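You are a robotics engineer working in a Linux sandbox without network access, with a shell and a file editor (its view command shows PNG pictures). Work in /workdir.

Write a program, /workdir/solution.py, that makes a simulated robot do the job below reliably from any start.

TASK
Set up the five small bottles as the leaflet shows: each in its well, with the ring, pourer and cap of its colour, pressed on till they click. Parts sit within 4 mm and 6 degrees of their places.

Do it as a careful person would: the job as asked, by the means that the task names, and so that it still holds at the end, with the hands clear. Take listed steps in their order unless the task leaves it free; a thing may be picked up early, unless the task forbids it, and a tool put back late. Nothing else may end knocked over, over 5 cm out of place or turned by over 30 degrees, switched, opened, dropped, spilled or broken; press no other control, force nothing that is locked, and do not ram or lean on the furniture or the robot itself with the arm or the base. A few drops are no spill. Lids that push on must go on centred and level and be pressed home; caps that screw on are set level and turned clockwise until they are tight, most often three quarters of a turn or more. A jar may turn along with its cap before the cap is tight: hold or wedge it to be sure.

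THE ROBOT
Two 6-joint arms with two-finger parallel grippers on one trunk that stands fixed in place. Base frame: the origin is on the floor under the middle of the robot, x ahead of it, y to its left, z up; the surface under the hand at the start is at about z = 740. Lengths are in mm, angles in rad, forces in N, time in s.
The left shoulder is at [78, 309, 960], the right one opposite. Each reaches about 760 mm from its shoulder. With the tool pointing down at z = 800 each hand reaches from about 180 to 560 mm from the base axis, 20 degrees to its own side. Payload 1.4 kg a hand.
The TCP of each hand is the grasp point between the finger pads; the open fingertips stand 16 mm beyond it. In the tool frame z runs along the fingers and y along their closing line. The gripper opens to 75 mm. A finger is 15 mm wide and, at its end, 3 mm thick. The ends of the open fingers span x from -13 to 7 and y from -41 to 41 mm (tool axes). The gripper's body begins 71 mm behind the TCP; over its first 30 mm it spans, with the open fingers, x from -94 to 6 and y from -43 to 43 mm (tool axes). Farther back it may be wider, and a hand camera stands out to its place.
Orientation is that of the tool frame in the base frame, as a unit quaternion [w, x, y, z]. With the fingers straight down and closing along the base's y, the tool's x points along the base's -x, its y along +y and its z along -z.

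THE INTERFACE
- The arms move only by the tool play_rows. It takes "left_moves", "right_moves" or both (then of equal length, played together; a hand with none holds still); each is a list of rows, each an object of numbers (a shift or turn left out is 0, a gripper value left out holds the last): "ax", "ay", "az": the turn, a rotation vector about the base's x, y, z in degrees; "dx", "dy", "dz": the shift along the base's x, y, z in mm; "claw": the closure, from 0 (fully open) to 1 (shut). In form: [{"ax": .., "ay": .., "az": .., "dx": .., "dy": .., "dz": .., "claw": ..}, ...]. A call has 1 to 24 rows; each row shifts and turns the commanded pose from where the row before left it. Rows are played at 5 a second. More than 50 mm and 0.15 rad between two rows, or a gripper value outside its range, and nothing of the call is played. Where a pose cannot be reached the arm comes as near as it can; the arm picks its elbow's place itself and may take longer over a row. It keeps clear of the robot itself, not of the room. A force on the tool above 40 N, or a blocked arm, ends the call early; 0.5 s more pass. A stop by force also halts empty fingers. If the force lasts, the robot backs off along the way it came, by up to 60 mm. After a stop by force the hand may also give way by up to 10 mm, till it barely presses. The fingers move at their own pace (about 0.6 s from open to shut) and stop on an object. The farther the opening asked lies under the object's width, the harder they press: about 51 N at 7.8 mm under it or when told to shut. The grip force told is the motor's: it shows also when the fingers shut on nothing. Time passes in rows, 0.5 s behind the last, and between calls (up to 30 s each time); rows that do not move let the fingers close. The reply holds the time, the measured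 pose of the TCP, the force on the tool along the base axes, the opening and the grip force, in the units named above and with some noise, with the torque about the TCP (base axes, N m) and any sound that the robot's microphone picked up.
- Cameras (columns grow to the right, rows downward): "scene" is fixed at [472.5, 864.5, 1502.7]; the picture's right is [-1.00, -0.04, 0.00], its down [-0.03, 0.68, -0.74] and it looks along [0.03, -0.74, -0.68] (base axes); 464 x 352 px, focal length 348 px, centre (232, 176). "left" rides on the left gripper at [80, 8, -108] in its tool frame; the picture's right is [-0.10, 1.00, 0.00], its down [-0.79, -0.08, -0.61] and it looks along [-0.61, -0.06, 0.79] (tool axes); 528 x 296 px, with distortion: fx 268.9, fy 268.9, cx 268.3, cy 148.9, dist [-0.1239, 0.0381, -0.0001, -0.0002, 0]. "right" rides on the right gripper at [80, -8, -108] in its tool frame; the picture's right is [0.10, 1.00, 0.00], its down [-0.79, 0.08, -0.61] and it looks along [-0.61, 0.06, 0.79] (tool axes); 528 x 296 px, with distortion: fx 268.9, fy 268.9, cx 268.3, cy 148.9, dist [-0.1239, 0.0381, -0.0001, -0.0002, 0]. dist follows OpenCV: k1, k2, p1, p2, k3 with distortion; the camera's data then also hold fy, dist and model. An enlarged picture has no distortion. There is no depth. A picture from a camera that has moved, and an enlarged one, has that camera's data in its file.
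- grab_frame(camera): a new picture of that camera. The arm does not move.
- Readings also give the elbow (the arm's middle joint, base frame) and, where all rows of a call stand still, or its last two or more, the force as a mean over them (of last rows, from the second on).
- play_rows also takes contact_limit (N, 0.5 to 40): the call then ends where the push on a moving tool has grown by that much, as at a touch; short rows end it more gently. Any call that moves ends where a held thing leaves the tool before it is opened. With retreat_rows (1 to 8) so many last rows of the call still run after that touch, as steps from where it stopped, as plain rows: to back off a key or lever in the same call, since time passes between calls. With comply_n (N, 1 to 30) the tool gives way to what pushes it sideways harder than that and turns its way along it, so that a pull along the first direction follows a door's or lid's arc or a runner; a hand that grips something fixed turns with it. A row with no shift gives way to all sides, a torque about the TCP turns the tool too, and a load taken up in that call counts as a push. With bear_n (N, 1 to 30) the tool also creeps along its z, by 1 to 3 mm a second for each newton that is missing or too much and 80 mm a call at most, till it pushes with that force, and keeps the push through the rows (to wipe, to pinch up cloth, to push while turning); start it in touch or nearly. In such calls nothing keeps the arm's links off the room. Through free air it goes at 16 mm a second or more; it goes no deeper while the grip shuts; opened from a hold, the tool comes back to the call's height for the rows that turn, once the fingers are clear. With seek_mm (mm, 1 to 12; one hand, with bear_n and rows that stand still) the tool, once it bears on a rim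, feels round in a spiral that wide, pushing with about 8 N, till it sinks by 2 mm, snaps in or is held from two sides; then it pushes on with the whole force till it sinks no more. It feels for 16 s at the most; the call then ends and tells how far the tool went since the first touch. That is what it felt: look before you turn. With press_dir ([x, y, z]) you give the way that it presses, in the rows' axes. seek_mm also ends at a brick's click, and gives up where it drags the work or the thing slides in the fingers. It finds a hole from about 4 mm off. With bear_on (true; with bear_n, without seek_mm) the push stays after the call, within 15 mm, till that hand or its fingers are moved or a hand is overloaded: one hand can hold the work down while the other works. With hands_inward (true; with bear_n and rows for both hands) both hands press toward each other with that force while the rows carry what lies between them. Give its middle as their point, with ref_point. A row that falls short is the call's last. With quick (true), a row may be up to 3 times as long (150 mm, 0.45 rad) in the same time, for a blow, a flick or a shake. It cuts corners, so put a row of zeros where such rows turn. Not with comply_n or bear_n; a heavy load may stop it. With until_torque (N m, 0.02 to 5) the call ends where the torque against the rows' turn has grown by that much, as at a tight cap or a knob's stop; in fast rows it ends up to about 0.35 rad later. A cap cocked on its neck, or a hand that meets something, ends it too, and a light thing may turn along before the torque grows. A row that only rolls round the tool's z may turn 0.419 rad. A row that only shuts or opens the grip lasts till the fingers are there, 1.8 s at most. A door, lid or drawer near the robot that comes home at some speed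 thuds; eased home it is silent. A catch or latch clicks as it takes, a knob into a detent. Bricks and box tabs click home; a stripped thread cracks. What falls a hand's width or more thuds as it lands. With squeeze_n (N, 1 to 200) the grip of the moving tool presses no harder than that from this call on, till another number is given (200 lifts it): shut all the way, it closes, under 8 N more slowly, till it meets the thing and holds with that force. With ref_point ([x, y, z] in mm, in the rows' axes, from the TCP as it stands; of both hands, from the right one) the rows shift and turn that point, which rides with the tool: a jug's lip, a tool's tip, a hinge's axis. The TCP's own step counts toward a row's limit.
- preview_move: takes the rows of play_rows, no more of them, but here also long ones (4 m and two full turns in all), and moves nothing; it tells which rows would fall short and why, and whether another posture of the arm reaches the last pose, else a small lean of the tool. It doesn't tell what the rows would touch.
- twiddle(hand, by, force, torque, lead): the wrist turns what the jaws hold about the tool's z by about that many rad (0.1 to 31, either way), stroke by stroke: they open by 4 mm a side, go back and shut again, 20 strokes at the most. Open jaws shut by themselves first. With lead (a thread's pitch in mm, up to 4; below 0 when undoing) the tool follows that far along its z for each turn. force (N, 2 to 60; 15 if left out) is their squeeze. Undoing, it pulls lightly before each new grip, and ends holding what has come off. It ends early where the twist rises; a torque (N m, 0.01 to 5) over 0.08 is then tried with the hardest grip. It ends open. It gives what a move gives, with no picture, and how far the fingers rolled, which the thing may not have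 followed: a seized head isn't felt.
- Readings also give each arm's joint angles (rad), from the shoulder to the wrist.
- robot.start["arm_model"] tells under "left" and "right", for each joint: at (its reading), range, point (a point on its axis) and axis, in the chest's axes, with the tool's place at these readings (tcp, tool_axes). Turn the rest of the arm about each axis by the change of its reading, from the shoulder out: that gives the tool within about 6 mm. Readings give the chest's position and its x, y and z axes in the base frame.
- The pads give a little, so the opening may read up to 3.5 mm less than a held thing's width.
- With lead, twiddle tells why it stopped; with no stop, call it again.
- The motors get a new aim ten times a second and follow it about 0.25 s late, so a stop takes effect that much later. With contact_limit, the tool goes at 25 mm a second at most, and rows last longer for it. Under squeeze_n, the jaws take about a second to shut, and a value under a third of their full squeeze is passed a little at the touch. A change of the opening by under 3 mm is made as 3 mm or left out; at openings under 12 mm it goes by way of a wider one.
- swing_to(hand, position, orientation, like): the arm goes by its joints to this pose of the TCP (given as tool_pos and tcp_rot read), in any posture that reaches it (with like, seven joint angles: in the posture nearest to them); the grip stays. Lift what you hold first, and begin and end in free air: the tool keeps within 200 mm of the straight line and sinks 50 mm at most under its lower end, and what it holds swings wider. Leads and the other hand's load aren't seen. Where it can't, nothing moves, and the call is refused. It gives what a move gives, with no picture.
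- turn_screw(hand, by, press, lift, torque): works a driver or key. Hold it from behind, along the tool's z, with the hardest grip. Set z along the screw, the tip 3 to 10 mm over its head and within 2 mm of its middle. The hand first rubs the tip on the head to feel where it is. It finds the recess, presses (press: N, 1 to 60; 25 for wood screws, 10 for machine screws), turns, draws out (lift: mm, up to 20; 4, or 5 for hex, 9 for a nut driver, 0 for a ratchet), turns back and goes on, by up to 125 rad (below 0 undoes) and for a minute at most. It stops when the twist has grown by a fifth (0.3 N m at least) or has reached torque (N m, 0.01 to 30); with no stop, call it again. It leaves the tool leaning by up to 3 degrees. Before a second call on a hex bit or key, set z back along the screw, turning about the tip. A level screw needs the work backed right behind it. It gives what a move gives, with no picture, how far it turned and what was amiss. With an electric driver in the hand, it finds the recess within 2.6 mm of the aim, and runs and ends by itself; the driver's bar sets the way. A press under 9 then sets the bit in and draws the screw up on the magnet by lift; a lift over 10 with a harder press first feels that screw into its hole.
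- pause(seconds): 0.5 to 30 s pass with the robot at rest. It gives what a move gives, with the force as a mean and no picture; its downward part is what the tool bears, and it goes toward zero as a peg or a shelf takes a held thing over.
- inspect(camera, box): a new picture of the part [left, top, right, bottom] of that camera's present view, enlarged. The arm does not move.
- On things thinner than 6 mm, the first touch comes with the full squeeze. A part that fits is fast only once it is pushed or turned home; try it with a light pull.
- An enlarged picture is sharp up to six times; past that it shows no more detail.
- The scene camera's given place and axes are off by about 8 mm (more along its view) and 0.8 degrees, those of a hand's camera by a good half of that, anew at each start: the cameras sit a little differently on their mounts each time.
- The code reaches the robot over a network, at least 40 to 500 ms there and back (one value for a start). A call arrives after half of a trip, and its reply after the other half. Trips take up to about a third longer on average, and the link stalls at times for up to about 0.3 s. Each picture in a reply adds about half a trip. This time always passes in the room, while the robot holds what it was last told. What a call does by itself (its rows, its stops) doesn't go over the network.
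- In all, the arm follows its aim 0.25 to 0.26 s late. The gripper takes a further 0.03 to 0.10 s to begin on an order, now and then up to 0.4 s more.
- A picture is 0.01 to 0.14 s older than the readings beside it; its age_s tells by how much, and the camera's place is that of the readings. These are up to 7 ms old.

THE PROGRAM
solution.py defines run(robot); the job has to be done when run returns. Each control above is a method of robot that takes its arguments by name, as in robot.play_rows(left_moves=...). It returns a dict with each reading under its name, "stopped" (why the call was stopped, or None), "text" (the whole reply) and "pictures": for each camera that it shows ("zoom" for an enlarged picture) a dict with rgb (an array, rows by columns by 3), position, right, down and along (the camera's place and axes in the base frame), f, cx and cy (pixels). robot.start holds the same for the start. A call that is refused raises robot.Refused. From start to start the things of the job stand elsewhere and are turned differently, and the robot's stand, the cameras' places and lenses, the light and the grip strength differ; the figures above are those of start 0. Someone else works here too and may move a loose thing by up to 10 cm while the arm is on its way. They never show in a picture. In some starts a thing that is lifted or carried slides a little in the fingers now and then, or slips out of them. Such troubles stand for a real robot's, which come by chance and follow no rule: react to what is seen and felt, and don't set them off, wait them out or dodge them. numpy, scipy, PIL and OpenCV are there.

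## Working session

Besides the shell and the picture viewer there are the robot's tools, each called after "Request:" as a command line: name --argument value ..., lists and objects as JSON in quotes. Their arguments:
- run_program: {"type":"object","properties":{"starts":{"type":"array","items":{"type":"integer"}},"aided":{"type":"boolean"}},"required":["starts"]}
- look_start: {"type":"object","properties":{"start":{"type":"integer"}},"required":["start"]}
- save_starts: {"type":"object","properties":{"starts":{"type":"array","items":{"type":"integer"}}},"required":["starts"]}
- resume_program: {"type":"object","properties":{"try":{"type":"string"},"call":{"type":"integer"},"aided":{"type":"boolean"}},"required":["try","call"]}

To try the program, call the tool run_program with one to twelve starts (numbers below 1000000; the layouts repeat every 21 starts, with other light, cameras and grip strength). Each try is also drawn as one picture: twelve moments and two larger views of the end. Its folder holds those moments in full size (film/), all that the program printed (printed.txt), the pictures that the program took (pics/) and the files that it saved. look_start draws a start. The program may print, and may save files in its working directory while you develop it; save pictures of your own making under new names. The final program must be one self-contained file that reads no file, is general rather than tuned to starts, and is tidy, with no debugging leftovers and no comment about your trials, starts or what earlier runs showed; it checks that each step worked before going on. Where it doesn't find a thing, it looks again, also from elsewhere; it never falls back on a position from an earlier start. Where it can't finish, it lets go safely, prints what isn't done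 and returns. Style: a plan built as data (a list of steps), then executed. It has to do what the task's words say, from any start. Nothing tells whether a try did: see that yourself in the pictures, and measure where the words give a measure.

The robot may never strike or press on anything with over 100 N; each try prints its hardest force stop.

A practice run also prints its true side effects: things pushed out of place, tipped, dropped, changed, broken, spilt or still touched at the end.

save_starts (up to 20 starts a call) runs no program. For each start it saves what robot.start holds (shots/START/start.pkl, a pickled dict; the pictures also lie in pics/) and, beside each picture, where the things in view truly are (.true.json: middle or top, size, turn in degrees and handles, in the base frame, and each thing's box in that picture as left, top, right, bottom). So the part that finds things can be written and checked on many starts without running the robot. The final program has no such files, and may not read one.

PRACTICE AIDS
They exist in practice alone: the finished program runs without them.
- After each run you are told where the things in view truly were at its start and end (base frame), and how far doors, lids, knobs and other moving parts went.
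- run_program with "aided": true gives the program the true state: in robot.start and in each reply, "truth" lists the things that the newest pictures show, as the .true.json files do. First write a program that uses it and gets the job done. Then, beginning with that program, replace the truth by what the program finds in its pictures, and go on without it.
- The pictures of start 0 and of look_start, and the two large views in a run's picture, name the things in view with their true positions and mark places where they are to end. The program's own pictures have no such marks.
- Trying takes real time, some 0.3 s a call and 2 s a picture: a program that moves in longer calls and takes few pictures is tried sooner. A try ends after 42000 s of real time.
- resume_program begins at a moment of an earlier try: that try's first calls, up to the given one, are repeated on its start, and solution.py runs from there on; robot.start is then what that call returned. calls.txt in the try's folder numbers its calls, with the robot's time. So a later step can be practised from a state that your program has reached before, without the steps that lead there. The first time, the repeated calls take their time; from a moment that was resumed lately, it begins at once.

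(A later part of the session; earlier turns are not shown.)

```bash
cd /workdir && cat src/a_geometry.py src/b_arm.py
```

```text
"""Sets up five small bottles in their rack, each with the ring, pourer and cap of its colour."""
import os

os.environ.setdefault('OMP_NUM_THREADS', '1')
os.environ.setdefault('OPENBLAS_NUM_THREADS', '1')

import itertools
from dataclasses import dataclass, field

import cv2
import numpy as np
from scipy import ndimage
from scipy.spatial.transform import Rotation

# ---------------------------------------------------------------- geometry (mm, rad, N)

DEG = np.pi / 180
UP = np.array([0.0, 0.0, 1.0])
TABLE = 740.0


class Trouble(Exception):
    """An attempt did not work out; the step may be tried again."""


def norm(v):
    return float(np.linalg.norm(v))


def unit(v):
    return np.asarray(v, float) / (norm(v) + 1e-12)


def rot(vector):
    return cv2.Rodrigues(np.asarray(vector, float))[0]


def rotvec(matrix):
    return Rotation.from_matrix(matrix).as_rotvec()


def rot_x(a):
    c, s = np.cos(a), np.sin(a)
    return np.array([[1, 0, 0], [0, c, -s], [0, s, c]])


def rot_y(a):
    c, s = np.cos(a), np.sin(a)
    return np.array([[c, 0, s], [0, 1, 0], [-s, 0, c]])


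def rot_z(a):
    c, s = np.cos(a), np.sin(a)
    return np.array([[c, -s, 0], [s, c, 0], [0, 0, 1]])


def pose(rotation, position):
    frame = np.eye(4)
    frame[:3, :3], frame[:3, 3] = rotation, position
    return frame


def inverse(frame):
    return pose(frame[:3, :3].T, -frame[:3, :3].T @ frame[:3, 3])


def apply(frame, points):
    return np.asarray(points, float) @ frame[:3, :3].T + frame[:3, 3]


def shifted(frame, shift):
    return pose(frame[:3, :3], frame[:3, 3] + shift)


def between(a, b, share):
    turn = rot(rotvec(b[:3, :3] @ a[:3, :3].T) * share)
    return pose(turn @ a[:3, :3], a[:3, 3] + (b[:3, 3] - a[:3, 3]) * share)


def angle(a, b):
    return float(np.arccos(np.clip(unit(a) @ unit(b), -1, 1)))


def turn_onto(a, b):
    """The smallest rotation that takes direction a to direction b."""
    return rot(unit(np.cross(a, b)) * angle(a, b))


def heading(v):
    return float(np.arctan2(v[1], v[0]))


def level(azimuth):
    return np.array([np.cos(azimuth), np.sin(azimuth), 0.0])


def wrap(a):
    return (a + np.pi) % (2 * np.pi) - np.pi


def tool_axes(azimuth, tilt, roll=0.0):
    """Fingers down, then tilted towards the azimuth, then rolled about their own length."""
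    return rot_z(azimuth) @ rot_y(-tilt) @ np.diag([-1.0, 1.0, -1.0]) @ rot_z(roll)
# ---------------------------------------------------------------- the arms

SIDES = {'left': 1, 'right': -1}
JOINT_MIN = np.array([-2.583, -1.535, 0.35, -1.535, 0.035, -2.059])
JOINT_MAX = np.array([3.019, 2.059, 3.054, 1.535, 3.106, 2.059])
STIFFNESS = np.array([80e3, 80e3, 80e3, 10e3, 10e3, 10e3])      # N mm / rad
LINK_WEIGHTS = np.array([14.4, 9.6, 4.5, 3.9, 6.9])
FULL_GAP = 75.0


def arm_foot(side):
    return np.array([60.0, 300.0 * side, 919.1])


def chain(side, q):
    """The tool's frame, and a point on each joint's axis with that axis, as designed."""
    r1 = rot_z(-side * q[0])
    r2 = r1 @ rot_y(q[1])
    r3 = r1 @ rot_y(q[1] + q[2] - np.pi / 2)
    r4 = r1 @ rot_y(q[1] + q[2] + q[3] - np.pi / 2)
    r5 = r4 @ rot_z(side * (q[4] - np.pi / 2))
    r6 = r5 @ rot_x(-side * q[5])
    points = np.cumsum([arm_foot(side), r1 @ (20, 0, 40.9), r2[:, 2] * 264, r3 @ (245, 0, 60),
                        r4[:, 0] * 74, (0, 0, 0)], axis=0)
    axes = np.array([-side * UP, r1[:, 1], r1[:, 1], r1[:, 1], side * r4[:, 2], -side * r5[:, 0]])
    return pose(r6[:, ::-1] * (-1, 1, 1), points[4] + r6 @ (166.3, 0, -44)), points, axes


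def jacobian(side, q, point=(0, 0, 0)):
    """Motion of a point of the tool (rows 0-2) and the tool's turn (rows 3-5) for each joint."""
    tool, points, axes = chain(side, q)
    return np.vstack([np.cross(axes, apply(tool, point) - points).T, axes.T])


def own_weight_torque(side, q):
    tool, points, axes = chain(side, q)
    centres = np.vstack([(points[1:4] + points[2:5]) / 2, apply(tool, [(-44, 0, -150), (-44, 0, -100)])])
    arms = centres[None] - points[:, None]
    torque = (arms[..., 0] * axes[:, 1:2] - arms[..., 1] * axes[:, :1]) * LINK_WEIGHTS
    return np.triu(torque, -1).sum(axis=1)


def joints_for(side, tool):
    """Inverse of chain() with the elbow up; None beyond reach."""
    wrist = apply(tool, (-44, 0, -166.3)) - (60, 300 * side, 960)
    azimuth = heading(wrist)
    local = rot_z(-azimuth) @ tool[:3, :3]
    yaw = np.arcsin(np.clip(local[1, 2], -1, 1))
    pitch = np.arctan2(-local[2, 2], local[0, 2])
    rest = (rot_y(pitch) @ rot_z(yaw)).T @ local
    out = np.hypot(wrist[0], wrist[1]) - 20 - 74 * np.cos(pitch)
    high = wrist[2] + 74 * np.sin(pitch)
    upper, fore = 264.0, np.hypot(245, 60)
    cosine = (out ** 2 + high ** 2 - upper ** 2 - fore ** 2) / (2 * upper * fore)
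    if abs(cosine) > 1:
        return None
    bend = np.arccos(cosine)
    shoulder = np.arctan2(out, high) - np.arctan2(fore * np.sin(bend), upper + fore * np.cos(bend))
    elbow = bend + np.arctan2(60, 245)
    return np.array([-side * azimuth, shoulder, elbow, pitch - shoulder - elbow + np.pi / 2,
                     np.pi / 2 + side * yaw, -side * np.arctan2(rest[2, 1], rest[1, 1])])


class Build:
    """How one arm and its camera differ from the design; the numbers are fitted to pictures."""
    ZEROS, GIVE, BASE, MOUNT = slice(0, 6), slice(6, 10), slice(10, 16), slice(16, 22)
    USUAL = np.r_[np.zeros(6), np.array([0.05, 0.0, 0.4, 1.0]) * DEG / 1e3, np.zeros(12)]
    SPREAD = np.r_[np.array([0.5, 1, 1.5, 3, 3, 3]) * DEG, np.array([0.03, 0.1, 0.3, 0.4]) * DEG / 1e3,
                   [6, 6, 3], np.array([0.5, 1, 0.3]) * DEG, [3, 3, 6], np.array([0.3, 0.3, 0.3]) * DEG]

    def __init__(self, side, numbers=None):
        self.side = side
        self.numbers = self.USUAL.copy() if numbers is None else numbers
        base, shift = self.numbers[self.BASE], self.numbers[self.MOUNT]
        turn = rot(base[3:])
        self.base = pose(turn, arm_foot(side) + base[:3] - turn @ arm_foot(side))
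        self.mount_error = pose(rot(shift[3:]), shift[:3])

    def bend(self, q, torque):
        """How far the links stand from the readings, under their weight and an extra torque."""
        return self.numbers[self.ZEROS] + np.r_[0, self.numbers[self.GIVE], 0] * (own_weight_torque(self.side, q) + torque)

    def tool(self, q, torque=0.0):
        """Where the tool truly is at these readings."""
        return self.base @ chain(self.side, q + self.bend(q, torque))[0]


class Arm:
    """One arm, driven joint by joint so that friction and load can be allowed for."""

    def __init__(self, robot, name):
        self.robot, self.name, self.side = robot, name, SIDES[name]
        self.weight, self.weight_at = 0.0, np.zeros(3)
        self.lag_error = np.zeros((2, 6))
        self.sounds = ''
        self.read(robot.start)
        self.aim = chain(self.side, self.q)[0]
        self.build = Build(self.side)
        self.lens = Lens(robot.start['pictures'][name])
        self.mount = inverse(self.aim) @ camera_frame(robot.start['pictures'][name])
        self.gains = np.ones(3, np.float32)

    def read(self, reply):
        """Takes over a reply's readings; the joint angles are refined by the finer tool reading."""
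        q = np.delete(np.array(reply[self.name + '_joint angles'], float), 2)
        w, x, y, z = reply[self.name + '_tcp_rot']
        tool = chain(self.side, q)[0]
        off = np.r_[reply[self.name + '_tool_pos'] - tool[:3, 3],
                    rotvec(Rotation.from_quat([x, y, z, w]).as_matrix() @ tool[:3, :3].T)]
        trust = np.repeat([1 / 0.08, 1 / 0.001], 3)
        slopes = jacobian(self.side, q) * trust[:, None]
        self.q = q + np.linalg.solve(slopes.T @ slopes + np.eye(6) / 0.0006 ** 2, slopes.T @ (off * trust))
        self.gap = float(reply[self.name + '_finger_gap'])
        self.force = np.array(reply[self.name + '_ft_force'], float)
        self.sounds += ''.join(line for line in reply.get('text', '').splitlines() if line.startswith('heard'))

    def load_torque(self, q):
        return -self.weight * jacobian(self.side, q, self.weight_at)[2] if self.weight else np.zeros(6)

    def tool_at(self, q):
        return self.build.tool(q, self.load_torque(q))

    @property
    def tool(self):
        return self.tool_at(self.q)

    def camera_at(self, tool):
        return tool @ self.mount @ self.build.mount_error

    def solve(self, tool, margin=0.05, rounds=2):
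        """The readings at which the tool is truly at this pose; None if they are out of range."""
        links = joints_for(self.side, inverse(self.build.base) @ tool)
        if links is None:
            return None
        q = links - self.build.numbers[Build.ZEROS]
        for _ in range(rounds):
            q = links - self.build.bend(q, self.load_torque(q))
        return q if np.all((q > JOINT_MIN + margin) & (q < JOINT_MAX - margin)) else None

    def lags(self, q):
        """How far each command must lead its joint to move it backwards (row 0) or forwards (row 1)."""
        load = self.load_torque(q)
        torque = np.abs(own_weight_torque(self.side, q) + load) / 1e3
        friction = (np.array([0.3, 0.15, 0.35, 0.35, 0.38, 0.35]) + np.array([0, 0.085, 0.06, 0.08, 0.08, 0]) * torque) * DEG
        return np.array([-friction, friction]) - load / STIFFNESS + self.lag_error

    def command(self, q, direction=0.0):
        """The command that rests the joints at q, or drags them there in the given directions."""
        back, forward = self.lags(q)
        return q + (back + forward) / 2 + direction * (forward - back) / 2

    def send(self, commands, closure=None, **options):
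        rows = []
        for q in commands:
            goal = chain(self.side, np.clip(q, JOINT_MIN - 0.05 * np.eye(6)[2], JOINT_MAX))[0]
            shift, turn = goal[:3, 3] - self.aim[:3, 3], rotvec(goal[:3, :3] @ self.aim[:3, :3].T)
            count = int(max(norm(shift) / 48, norm(turn) / 0.145)) + 1
            step = np.r_[shift, turn / DEG] / count
            rows += [dict(zip(('dx', 'dy', 'dz', 'ax', 'ay', 'az'), map(float, step))) for _ in range(count)]
            self.aim = goal
        if closure is not None:
            rows[0]['claw'] = float(closure)
        for first in range(0, len(rows), 24):
            reply = self.robot.play_rows(**{self.name + '_moves': rows[first:first + 24]}, **options)
            self.read(reply)
            self.reply = reply
            if reply['stopped']:
                self.aim = chain(self.side, self.q)[0]
                raise Trouble(f"the {self.name} arm was stopped: {reply['stopped']}")
            if 'out of reach' in reply['text']:
                self.restart()
                raise Trouble(f'the {self.name} arm fell short')

    def restart(self):
        """Gives an absolute command, the present pose, after which relative rows are exact again."""
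        self.aim = chain(self.side, self.command(self.q))[0]
        x, y, z, w = Rotation.from_matrix(self.aim[:3, :3]).as_quat()
        self.read(self.robot.swing_to(hand=self.name, position=self.aim[:3, 3].tolist(), orientation=[w, x, y, z]))

    def follow(self, path, speed=40.0, learn=True, **options):
        """Runs through a list of joint vectors, with soft ends, at about so many mm a row."""
        path = np.array([self.q] + list(path))
        tools = [chain(self.side, q)[0] for q in path]
        lengths = np.cumsum([0] + [max(norm(b[:3, 3] - a[:3, 3]), 330 * norm(rotvec(b[:3, :3] @ a[:3, :3].T)),
                                       300 * np.abs(qb - qa).max(), 1e-6)
                                   for a, b, qa, qb in zip(tools, tools[1:], path, path[1:])])
        for count in itertools.count(1):
            steps = np.minimum(np.minimum(np.arange(1, count + 1), np.arange(count, 0, -1)) / 3, 1)
            if steps.sum() * speed >= lengths[-1]:
                break
        marks = np.cumsum(steps) / steps.sum() * lengths[-1]
        stops = np.array([np.interp(marks, lengths, joint) for joint in path.T]).T
        direction, anchor, commands = np.zeros(6), path[0], []
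        for q in stops:
            moves = np.abs(q - anchor) > 0.1 * DEG
            direction, anchor = np.where(moves, np.sign(q - anchor), direction), np.where(moves, q, anchor)
            commands.append(self.command(q, direction))
        self.send(commands, **options)
        if learn:
            miss = np.clip(path[-1] - self.q, -DEG / 2, DEG / 2)
            for joint in np.flatnonzero((np.abs(path[-1] - path[max(0, len(path) - 4)]) > DEG) & (direction != 0)):
                self.lag_error[int(direction[joint] > 0), joint] += 0.25 * miss[joint]

    def straight(self, goal, start=None):
        """Joint vectors along a straight line to a tool pose; None if it leaves the arm's range."""
        start = self.tool if start is None else start
        count = int(max(norm(goal[:3, 3] - start[:3, 3]) / 15, norm(rotvec(goal[:3, :3] @ start[:3, :3].T)) / 0.08)) + 1
        path = [self.solve(between(start, goal, k / count), 0.01) for k in range(1, count + 1)]
        return None if any(q is None for q in path) else path

    def line(self, goal, speed=20.0, **options):
        path = self.straight(goal)
        if path is None:
            raise Trouble(f'the {self.name} arm cannot go straight there')
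        self.follow(path, speed, **options)

    def nudge(self, change):
        """Moves only the joints named by a small change; friction holds the others exactly."""
        self.send([self.command(self.q + change, np.sign(change))])

    def trim(self, error, tolerance, point=(0, 0, 0)):
        """One fine step against a small position error, made with the shoulder and the wrist alone."""
        slopes = jacobian(self.side, self.q, point)[:3, [1, 3, 4]]
        steps = np.linalg.solve(slopes.T @ slopes + 30 ** 2 * np.eye(3), slopes.T @ error)
        effect = np.abs(steps) * np.linalg.norm(slopes, axis=0)
        change = np.zeros(6)
        change[[1, 3, 4]] = np.where(effect >= min(0.6 * tolerance, effect.max()), steps, 0)
        self.nudge(change)

    def settle(self, goal, tolerance=1.2, tries=6):
        """Brings the TCP to within the tolerance of a pose that it is already near."""
        for _ in range(tries):
            tool = self.tool
            error = goal[:3, 3] - tool[:3, 3]
            askew = norm(rotvec(goal[:3, :3] @ tool[:3, :3].T)) > 2 * DEG
            if norm(error) < tolerance and not askew:
                return True
            if norm(error) > 5 or askew:
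                self.line(goal, learn=False)
            else:
                self.trim(error, tolerance)
        return False

    def set_gap(self, gap, **options):
        self.send([self.command(self.q)], closure=np.clip(1 - gap / FULL_GAP, 0, 1), **options)

    def push(self, q, force, point=(0, 0, 0), rows=2):
        """Holds posture q against a resistance, with a force at a point of the tool and no other."""
        start = joints_for(self.side, self.aim)
        goal = self.command(q) + jacobian(self.side, q, point)[:3].T @ force / STIFFNESS
        self.send([start + (goal - start) * k / rows for k in range(1, rows + 1)])
```

```bash
cd /workdir && cat src/c_vision.py
```

```text
# ---------------------------------------------------------------- pictures and shapes

# The order of the wells on the leaflet and on the rack's strip, from left to right.
COLOURS = ('orange', 'red', 'purple', 'green', 'blue')
# Hue, its loose and its strict tolerance, and the loose and the strict least saturation.
HUES = {'orange': (20, 7.5, 5, 0.62, 0.74), 'red': (2, 10, 7, 0.48, 0.66), 'purple': (280, 36, 18, 0.25, 0.42),
        'green': (118, 36, 22, 0.22, 0.48), 'blue': (220, 18, 10, 0.34, 0.52)}
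TABLE_RGB = np.array([205.0, 193.0, 163.0])


@dataclass(frozen=True)
class Shape:
    """A turned part. Heights run along its axis, from the face on which it sits when fitted."""
    coloured: np.ndarray    # convex pieces of its coloured outline, three (height, radius) circles each
    middle: float           # the height of the middle of that outline
    solid: tuple            # (from, to, radius) cylinders that make up all of it
    rests: tuple            # (height of its origin, rise of its axis) for the ways in which it can rest


SHAPES = {
    'bottle': Shape(np.array([[(28, 25.2), (60, 25.2), (98, 25.2)]]), 63,
                    ((0, 112, 25.2), (112, 126, 20), (126, 154, 12)), ((0, 90), (25, 0))),
    'ring': Shape(np.array([[(0, 18.3), (15.5, 18.3), (16, 17.8)]]), 8,
                  ((0, 16, 18.3),), ((0, 90), (18.3, 0))),
    'pourer': Shape(np.array([[(-20, 6.1), (-16, 6.5), (2, 6.5)], [(0, 15.3), (2, 15.3), (4, 15.3)],
                              [(2, 10.8), (8, 10.8), (16, 10.8)]]
                             + [[(z - 1.4, 6.5), (z, 8.2), (z + 1.4, 6.5)] for z in (-14.5, -10.55, -6.6, -2.65)]), 0,
                    ((-20, 0, 8.2), (0, 4, 15.3), (4, 16, 10.8), (16, 41, 4.8)), ((15.8, -18), (20, 90))),
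    'cap': Shape(np.array([[(0, 9.3), (3, 9.3), (4, 8.4)], [(0, 8.45), (29, 8.0), (31, 5.0)]]), 15,
                 ((0, 31, 9.0),), ((9.3, -2), (0, 90), (31, -90))),
}


def camera_frame(picture):
    u, _, v = np.linalg.svd(np.array([picture['right'], picture['down'], picture['along']], float).T)
    return pose(u @ v, picture['position'])


class Lens:
    def __init__(self, picture):
        self.f, self.centre = picture['f'], np.array([picture['cx'], picture['cy']]) - 0.5
        self.bend = (0.0, 0.0) if picture.get('dist') is None else picture['dist'][:2]
        self.size = np.array(picture['rgb'].shape[1::-1])

    def stretch(self, xy):
        square = (xy * xy).sum(-1, keepdims=True)
        return 1 + self.bend[0] * square + self.bend[1] * square ** 2

    def rays(self, pixels):
        """Where the pixels' rays meet the plane at depth 1."""
        xy = seen = (np.asarray(pixels, float) - self.centre) / self.f
        for _ in range(8):
            xy = seen / self.stretch(xy)
        return xy

    def pixels(self, camera, points):
        local = (np.asarray(points, float) - camera[:3, 3]) @ camera[:3, :3]
        xy = np.where(local[..., 2:] > 1, np.clip(local[..., :2] / np.maximum(local[..., 2:], 1), -3, 3), 3)
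        return xy * self.stretch(xy) * self.f + self.centre

    def shows(self, pixels, border=0):
        return np.all((pixels >= border) & (pixels <= self.size - 1 - border), axis=-1)


class Viewpoint:
    """The readings at which a picture was taken; its place follows the arm's latest calibration."""

    def __init__(self, arm, picture):
        self.arm, self.q, self.torque = arm, arm.q.copy(), arm.load_torque(arm.q)
        self.mount = inverse(chain(arm.side, arm.q)[0]) @ camera_frame(picture)

    def camera(self, build=None):
        build = build or self.arm.build
        return build.tool(self.q, self.torque) @ self.mount @ build.mount_error


class Picture:
    """A new picture of a hand's camera, whole or enlarged."""

    def __init__(self, arm, box=None):
        if box is None:
            data = arm.robot.grab_frame(camera=arm.name)['pictures'][arm.name]
        else:
            data = arm.robot.inspect(camera=arm.name, box=[int(v) for v in box])['pictures']['zoom']
        self.arm, self.lens, self.viewpoint = arm, Lens(data), Viewpoint(arm, data)
        self.raw = np.asarray(data['rgb'])
        self.develop()

    def develop(self):
        self.camera = self.viewpoint.camera()
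        self.image = cv2.GaussianBlur(self.raw * self.arm.gains, (0, 0), 0.7)
        self.hsv = cv2.cvtColor(self.image / 255, cv2.COLOR_RGB2HSV)

    def pixels(self, points):
        return self.lens.pixels(self.camera, points)

    def directions(self, pixels):
        xy = self.lens.rays(pixels)
        return np.concatenate([xy, np.ones_like(xy[..., :1])], -1) @ self.camera[:3, :3].T

    def at_height(self, pixels, height):
        """Where the pixels' rays meet a level plane."""
        rays = self.directions(pixels)
        return self.camera[:3, 3] + rays * (height - self.camera[2, 3]) / np.minimum(rays[..., 2:], -1e-3)

    def sample(self, pixels, layer=None):
        pixels = pixels.astype(np.float32)
        return cv2.remap(self.image if layer is None else layer, pixels[..., 0], pixels[..., 1], cv2.INTER_LINEAR,
                         borderMode=cv2.BORDER_REPLICATE)

    def blobs(self, colour, least=12):
        """Masks of the patches of one colour, with their holes filled."""
        hue, saturation, value = np.moveaxis(self.hsv, 2, 0)
        middle, loose, strict, pale, full = HUES[colour]
        off = np.abs((hue - middle + 180) % 360 - 180)
        labels, count = ndimage.label((off < loose) & (saturation > pale) & (value > 0.1), np.ones((3, 3)))
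        sure = (off < strict) & (saturation > full) & (value > (0.35 if colour == 'orange' else 0.2))
        areas, cores = np.bincount(labels.ravel()), np.bincount(labels[sure], minlength=count + 1)
        masks = []
        for label in np.flatnonzero((areas >= least) & (cores >= np.maximum(3, 0.1 * areas))):
            mask = (labels == label).astype(np.uint8)
            outer = cv2.findContours(mask, cv2.RETR_EXTERNAL, cv2.CHAIN_APPROX_SIMPLE)[0]
            masks += [cv2.drawContours(mask, outer, -1, 1, -1)] if label else []
        return masks

    def outline(self, mask, count=140):
        """Rays through a mask's edge, to a fraction of a pixel, and the colour just outside each."""
        points, normals = [], []
        for contour in cv2.findContours(mask, cv2.RETR_EXTERNAL, cv2.CHAIN_APPROX_NONE)[0]:
            line = ndimage.gaussian_filter1d(contour[:, 0].astype(float), 1.5, axis=0, mode='wrap')
            along = np.roll(line, -2, 0) - np.roll(line, 2, 0)
            points.append(line)
            normals.append(along[:, ::-1] * (-1, 1) / (np.linalg.norm(along, axis=1, keepdims=True) + 1e-9))
        points, normals = np.vstack(points + [np.zeros((0, 2))]), np.vstack(normals + [np.zeros((0, 2))])
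        keep = np.flatnonzero(self.lens.shows(points, 4))
        if len(keep) < 8:
            return np.zeros((0, 2)), np.zeros((0, 3))
        keep = keep[np.unique(np.linspace(0, len(keep) - 1, count).astype(int))]
        points, normals, steps = points[keep], normals[keep], np.arange(-3, 4.01, 0.5)
        colours = self.sample(points[:, None] + normals[:, None] * steps[:, None])
        change = ((colours[:, 2:] - colours[:, :-2]) ** 2).sum(2) * np.exp(-((steps[1:-1] - 0.5) / 3) ** 2)
        change = np.maximum(change - 0.5 * change.max(1, keepdims=True), 0) + 1e-9
        return self.lens.rays(points + normals * (change @ steps[1:-1] / change.sum(1))[:, None]), colours[:, -1]


def balance(picture):
    """Sets a camera's gains so that the table top, the commonest bright surface, has its own colour."""
    pixels = picture.raw[:picture.raw.shape[0] // 2].reshape(-1, 3).astype(float)
    value = pixels.max(1)
    bright = pixels[(value >= np.percentile(value, 65)) & (pixels.min(1) > 0.56 * value)]
    if len(bright) > 2000:
        picture.arm.gains = (TABLE_RGB / np.median(bright, axis=0)).astype(np.float32)
        picture.develop()


FAN = np.linspace(0, 2 * np.pi, 72, endpoint=False)


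def tangents(pieces, origins, axes):
    """Lines that touch the outline of each convex piece, for several poses in the camera's frame."""
    centres = origins[:, None, None] + pieces[..., :1] * axes[:, None, None]
    discs = (np.eye(3) - axes[:, :, None] * axes[:, None])[:, None, None] * pieces[..., 1, None, None] ** 2
    conics = discs - centres[..., None] * centres[..., None, :]
    conics = conics / conics[..., 2:, 2:]
    middle = conics[..., :2, 2]
    spread = middle[..., None] * middle[..., None, :] - conics[..., :2, :2]

    def support(angles):
        c, s = np.cos(angles)[:, :, None], np.sin(angles)[:, :, None]
        square = spread[..., 0, :1] * c * c + 2 * spread[..., 0, 1:] * c * s + spread[..., 1, 1:] * s * s
        return middle[..., :1] * c + middle[..., 1:] * s + np.sqrt(np.maximum(square, 0))

    angles = np.broadcast_to(FAN, centres.shape[:2] + FAN.shape)
    reach = support(angles)
    lead = reach[:, :, :-1] - reach[:, :, 1:]
    after = np.roll(lead, -1, 3)
    crossing = FAN + FAN[1] * np.clip(lead / (lead - after + 1e-15), 0, 1)
    flanks = np.concatenate([np.take_along_axis(crossing, flip.argmax(3)[..., None], 3)[..., 0]
                             for flip in ((lead < 0) & (after >= 0), (lead >= 0) & (after < 0))], 2)
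    angles = np.concatenate([angles, flanks], 2)
    return np.stack([np.cos(angles), np.sin(angles), -np.concatenate([reach.max(2), support(flanks).max(2)], 2)], 3)


def outside(kind, camera, origins, axes, rays, nearby=False):
    """How far outside a part's coloured outline each ray passes (at depth 1), for each pose.

    With nearby, all poses are taken to be next to the first, which is much faster."""
    origins, axes = (np.atleast_2d(origins) - camera[:3, 3]) @ camera[:3, :3], np.atleast_2d(axes) @ camera[:3, :3]
    rays, pieces = np.c_[rays, np.ones(len(rays))], SHAPES[kind].coloured

    def distance(some):
        lines = tangents(some, origins, axes)
        if not nearby:
            return (lines @ rays.T).max(2).min(1)
        first = lines[0] @ rays.T
        piece = first.max(1).argmin(0)
        return (lines[:, piece, first.argmax(1)[piece, np.arange(len(rays))]] * rays).sum(2)

    result = distance(pieces)
    if kind == 'bottle':        # A label is a band: the end that faces the camera is open.
        eye = -origins[0] @ axes[0]
        for end, faces in ((pieces[:, :1], eye < pieces[0, 0, 0]), (pieces[:, 2:], eye > pieces[0, 2, 0])):
            if faces:
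                result = np.maximum(result, -distance(np.repeat(end, 3, axis=1)))
    return result


@dataclass
class Fit:
    kind: str
    origin: np.ndarray
    axis: np.ndarray
    misfit: float = 1.0         # 0 if all outline points lie on the model, 1 if none do
    covered: float = 0.0        # mm of outline that agree with the model
    spread: np.ndarray = None   # covariance of the middle

    @property
    def middle(self):
        return self.origin + SHAPES[self.kind].middle * self.axis


def fit_outline(picture, rays, guess, shift, swing, rise, coarse=3.0, across=None):
    """Fits a part's pose to outline rays. The guess is trusted to within shift (mm along the base axes),
    swing (rad, about the vertical or towards 'across') and rise (rad, at right angles to that)."""
    height, camera = SHAPES[guess.kind].middle, picture.camera
    depth = (guess.middle - camera[:3, 3]) @ camera[:3, 2]
    if across is None:
        across = np.cross(UP, guess.axis) if abs(guess.axis[2]) < 0.9 else camera[:3, 0]
    second = unit(np.cross(guess.axis, across))
    tilts = np.array([np.cross(second, guess.axis), second])
    prior = np.diag(1 / np.r_[np.broadcast_to(shift, 3), swing, rise] ** 2)
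    probes = np.vstack([np.zeros(5), np.diag([0.01, 0.01, 0.01, 5e-4, 5e-4])])
    fine = max(0.1, 0.45 * depth / picture.lens.f)
    state = np.zeros(5)
    for scale in np.geomspace(max(coarse, fine), fine, 4):
        for _ in range(4):
            states = state + probes
            axes = guess.axis + states[:, 3:] @ tilts
            axes /= np.linalg.norm(axes, axis=1, keepdims=True)
            gaps = outside(guess.kind, camera, guess.middle + states[:, :3] - height * axes, axes, rays, True) * depth
            slopes = (gaps[1:] - gaps[0]).T / probes[1:].sum(1)
            weights = min(1, 30 / len(rays)) / (1 + (gaps[0] / (2 * scale)) ** 2) ** 2 / scale ** 2
            information = slopes.T @ (slopes * weights[:, None]) + prior
            step = np.linalg.solve(information, slopes.T @ (weights * gaps[0]) + prior @ state)
            state -= step
            if np.abs(slopes @ step).max() < 0.15 * scale:
                break
    axis = unit(guess.axis + state[3:] @ tilts)
    origin = guess.middle + state[:3] - height * axis
    gaps = outside(guess.kind, camera, origin, axis, rays)[0] * depth
    agree = np.abs(gaps) < 3 * fine + 0.2
    spacing = np.median(np.linalg.norm(np.diff(rays, axis=0), axis=1)) * depth
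    return Fit(guess.kind, origin, axis, float(np.mean(gaps ** 2 / (gaps ** 2 + (2 * fine + 0.2) ** 2))),
               agree.sum() * spacing, np.linalg.inv(information)[:3, :3])


def overlap(picture, fit, mask):
    """The share that a mask and a part's outline have in common, as far as the picture goes."""
    left, top, width, height = cv2.boundingRect(mask)
    pixels = np.stack(np.meshgrid(np.linspace(left - 0.6 * width, left + 1.6 * width, 48),
                                  np.linspace(top - 0.6 * height, top + 1.6 * height, 48)), 2).reshape(-1, 2)
    pixels = pixels[picture.lens.shows(pixels)].round().astype(int)
    model = outside(fit.kind, picture.camera, fit.origin, fit.axis, picture.lens.rays(pixels))[0] < 0
    seen = mask[pixels[:, 1], pixels[:, 0]] > 0
    return (model & seen).sum() / max((model | seen).sum(), 1)


def recognise(picture, mask, floors, doubt, kinds=tuple(SHAPES)):
    """The part, resting on one of the floors (a function of the place), that explains a patch best.

    Gives (score, fit); doubt is how far off the picture's own height may be."""
    rays = picture.outline(mask)[0]
    if len(rays) < 12:
        return 0.0, None
    centre, eye = np.argwhere(mask).mean(0)[::-1], picture.camera[:3, 3]
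    found = []
    for kind in kinds:
        shape = SHAPES[kind]
        for (lift, rise), floor in itertools.product(shape.rests, floors(picture, centre)):
            rise = rise * DEG
            middle = picture.at_height(centre, floor + lift + shape.middle * np.sin(rise))
            depth = (middle - eye) @ picture.camera[:3, 2]
            area = mask.sum() * (depth / picture.lens.f) ** 2 * depth / norm(middle - eye)
            least, most = {'bottle': (900, 5200), 'ring': (380, 1700), 'pourer': (380, 1400), 'cap': (170, 850)}[kind]
            if not least < area < most or depth > 1000:
                continue
            turns = [0.0] if abs(rise) > 1 else np.arange(16) * np.pi / 8
            axes = np.array([level(turn) * np.cos(rise) + UP * np.sin(rise) for turn in turns])
            costs = np.array([np.minimum(np.abs(outside(kind, picture.camera, middle - shape.middle * axis, axis, rays))
                                         * depth, 6).mean() for axis in axes])
            best = int(costs.argmin())
            if costs[best] > (5.2 if kind == 'bottle' else 3.2):
                continue
            dips = np.where(np.abs((np.arange(len(axes)) - best + 8) % 16 - 8) > 2, costs, np.inf)
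            others = {'cap': [(best + 8) % 16], 'pourer': [int(dips.argmin())]}.get(kind, []) if len(axes) > 1 else []
            for axis in axes[[best] + others]:
                guess = Fit(kind, middle - shape.middle * axis, axis)
                fit = fit_outline(picture, rays, guess, (40, 40, doubt), 0.5 if len(axes) > 1 else doubt / 250,
                                  doubt / 250, 8.0 if kind == 'bottle' else 3.0)
                strain = ((fit.middle[2] - middle[2]) / (doubt + 0.015 * (eye[2] - middle[2]))) ** 2 \
                    + ((np.arcsin(fit.axis[2]) - rise) / (0.05 + doubt / 200)) ** 2
                found.append((overlap(picture, fit, mask) - 0.5 * fit.misfit - 0.01 * strain, fit))
    return max(found, key=lambda item: item[0], default=(0.0, None))


def zoom_box(lens, pixels, border=1.25):
    """The part of a camera's view, enlarged at most six times, that holds these pixels."""
    low, high = pixels.min(0), pixels.max(0)
    share = np.clip(((high - low) * border + 10) / lens.size, 1 / 6, 0.98).max()
    half = lens.size * share / 2
    centre = np.clip((low + high) / 2, half, lens.size - half)
    return np.r_[centre - half, centre + half].round()


def rim_points(fit):
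    """Points round a part's coloured outline."""
    first = unit(np.cross(fit.axis, (0.31, 0.53, 0.79)))
    circle = np.outer(np.cos(FAN[::6]), first) + np.outer(np.sin(FAN[::6]), np.cross(fit.axis, first))
    circles = SHAPES[fit.kind].coloured.reshape(-1, 2)
    return (fit.origin + circles[:, :1, None] * fit.axis + circles[:, 1:, None] * circle).reshape(-1, 3)


def refind(picture, colour, guess, shift, swing, rise, reach=6.0, beside=(), across=None):
    """Fits a part that is within reach (mm) of where it is expected; it may be partly hidden.

    Outline that belongs to the parts beside it, or borders on the fingers, is left out."""
    depth = (guess.middle - picture.camera[:3, 3]) @ picture.camera[:3, 2]
    masks = picture.blobs(colour, 25)
    if not masks or depth < 40:
        return None
    rays, behind = picture.outline(np.max(masks, axis=0), 700)
    keep = behind.max(1) > 62
    if keep.sum() < 15:
        return None
    keep &= np.abs(outside(guess.kind, picture.camera, guess.origin, guess.axis, rays)[0]) * depth < reach
    for other in beside:
        keep &= outside(other.kind, picture.camera, other.origin, other.axis, rays)[0] * depth > 1.0
    if keep.sum() < 15:
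        return None
    return fit_outline(picture, rays[keep][::1 + keep.sum() // 250], guess, shift, swing, rise, reach / 2, across)


# ---------------------------------------------------------------- self-calibration

@dataclass
class Sighting:
    mark: object            # whatever stood still while it was seen from several places
    viewpoint: Viewpoint
    point: np.ndarray       # in the camera's frame
    height: float           # where it must be, from the way it rests


def calibrate(arms, sightings, rounds=3):
    """Fits both arms' Build so that the sightings of each mark agree; gives where the marks are."""
    size = len(Build.USUAL)
    marks = list(dict.fromkeys(s.mark for s in sightings))
    views = list(dict.fromkeys(s.viewpoint for s in sightings))
    numbers = np.array([(arm.build.numbers - Build.USUAL) / Build.SPREAD for arm in arms])
    columns = 2 * size + 3 * len(marks)
    prior = np.zeros((2 * size + 6, columns))
    prior[:2 * size, :2 * size] = np.eye(2 * size)
    prior[2 * size:, Build.BASE], prior[2 * size:, size:][:, Build.BASE] = np.eye(6), -np.eye(6)
    for _ in range(rounds):
        cameras = {}
        for index, arm in enumerate(arms):
            builds = [Build(arm.side, Build.USUAL + (numbers[index] + probe) * Build.SPREAD)
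                      for probe in np.vstack([np.zeros(size), 1e-3 * np.eye(size)])]
            cameras.update({view: np.array([view.camera(build) for build in builds]) for view in views if view.arm is arm})
        slopes, gaps = np.zeros((len(sightings), 4, columns)), np.zeros((len(sightings), 4))
        for row, sighting in enumerate(sightings):
            frames, first = cameras[sighting.viewpoint], arms.index(sighting.viewpoint.arm) * size
            points = frames[:, :3, :3] @ sighting.point + frames[:, :3, 3]
            ray, mark = unit(points[0] - frames[0, :3, 3]), 2 * size + 3 * marks.index(sighting.mark)
            side = unit(np.cross(ray, frames[0, :3, 1]))
            trust = np.array([side / 0.9, np.cross(ray, side) / 0.7, ray / (1 + 0.015 * norm(sighting.point))])
            slopes[row, :3, first:first + size] = trust @ (points[1:] - points[0]).T / 1e-3
            slopes[row, :3, mark:mark + 3], slopes[row, 3, mark + 2] = -trust, 1.0
            gaps[row] = np.r_[trust @ points[0], -sighting.height]
        start = np.r_[numbers.ravel(), np.zeros(3 * len(marks))]
        weights = np.ones(len(sightings))
        for scale in (30, 15, 8, 5, 3, 3, 3, 3):
            system = np.vstack([(slopes * weights[:, None, None]).reshape(-1, columns), prior])
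            wanted = -np.r_[(gaps * weights[:, None]).ravel(), prior @ start]
            change = np.linalg.solve(system.T @ system + 1e-9 * np.eye(columns), system.T @ wanted)
            misses = np.linalg.norm(gaps + slopes @ change, axis=1)
            weights = 1 / np.sqrt(1 + (misses / scale) ** 4)
        numbers += change[:2 * size].reshape(2, size)
    for arm, own in zip(arms, numbers):
        arm.build = Build(arm.side, Build.USUAL + own * Build.SPREAD)
    return dict(zip(marks, change[2 * size:].reshape(-1, 3))), misses
```

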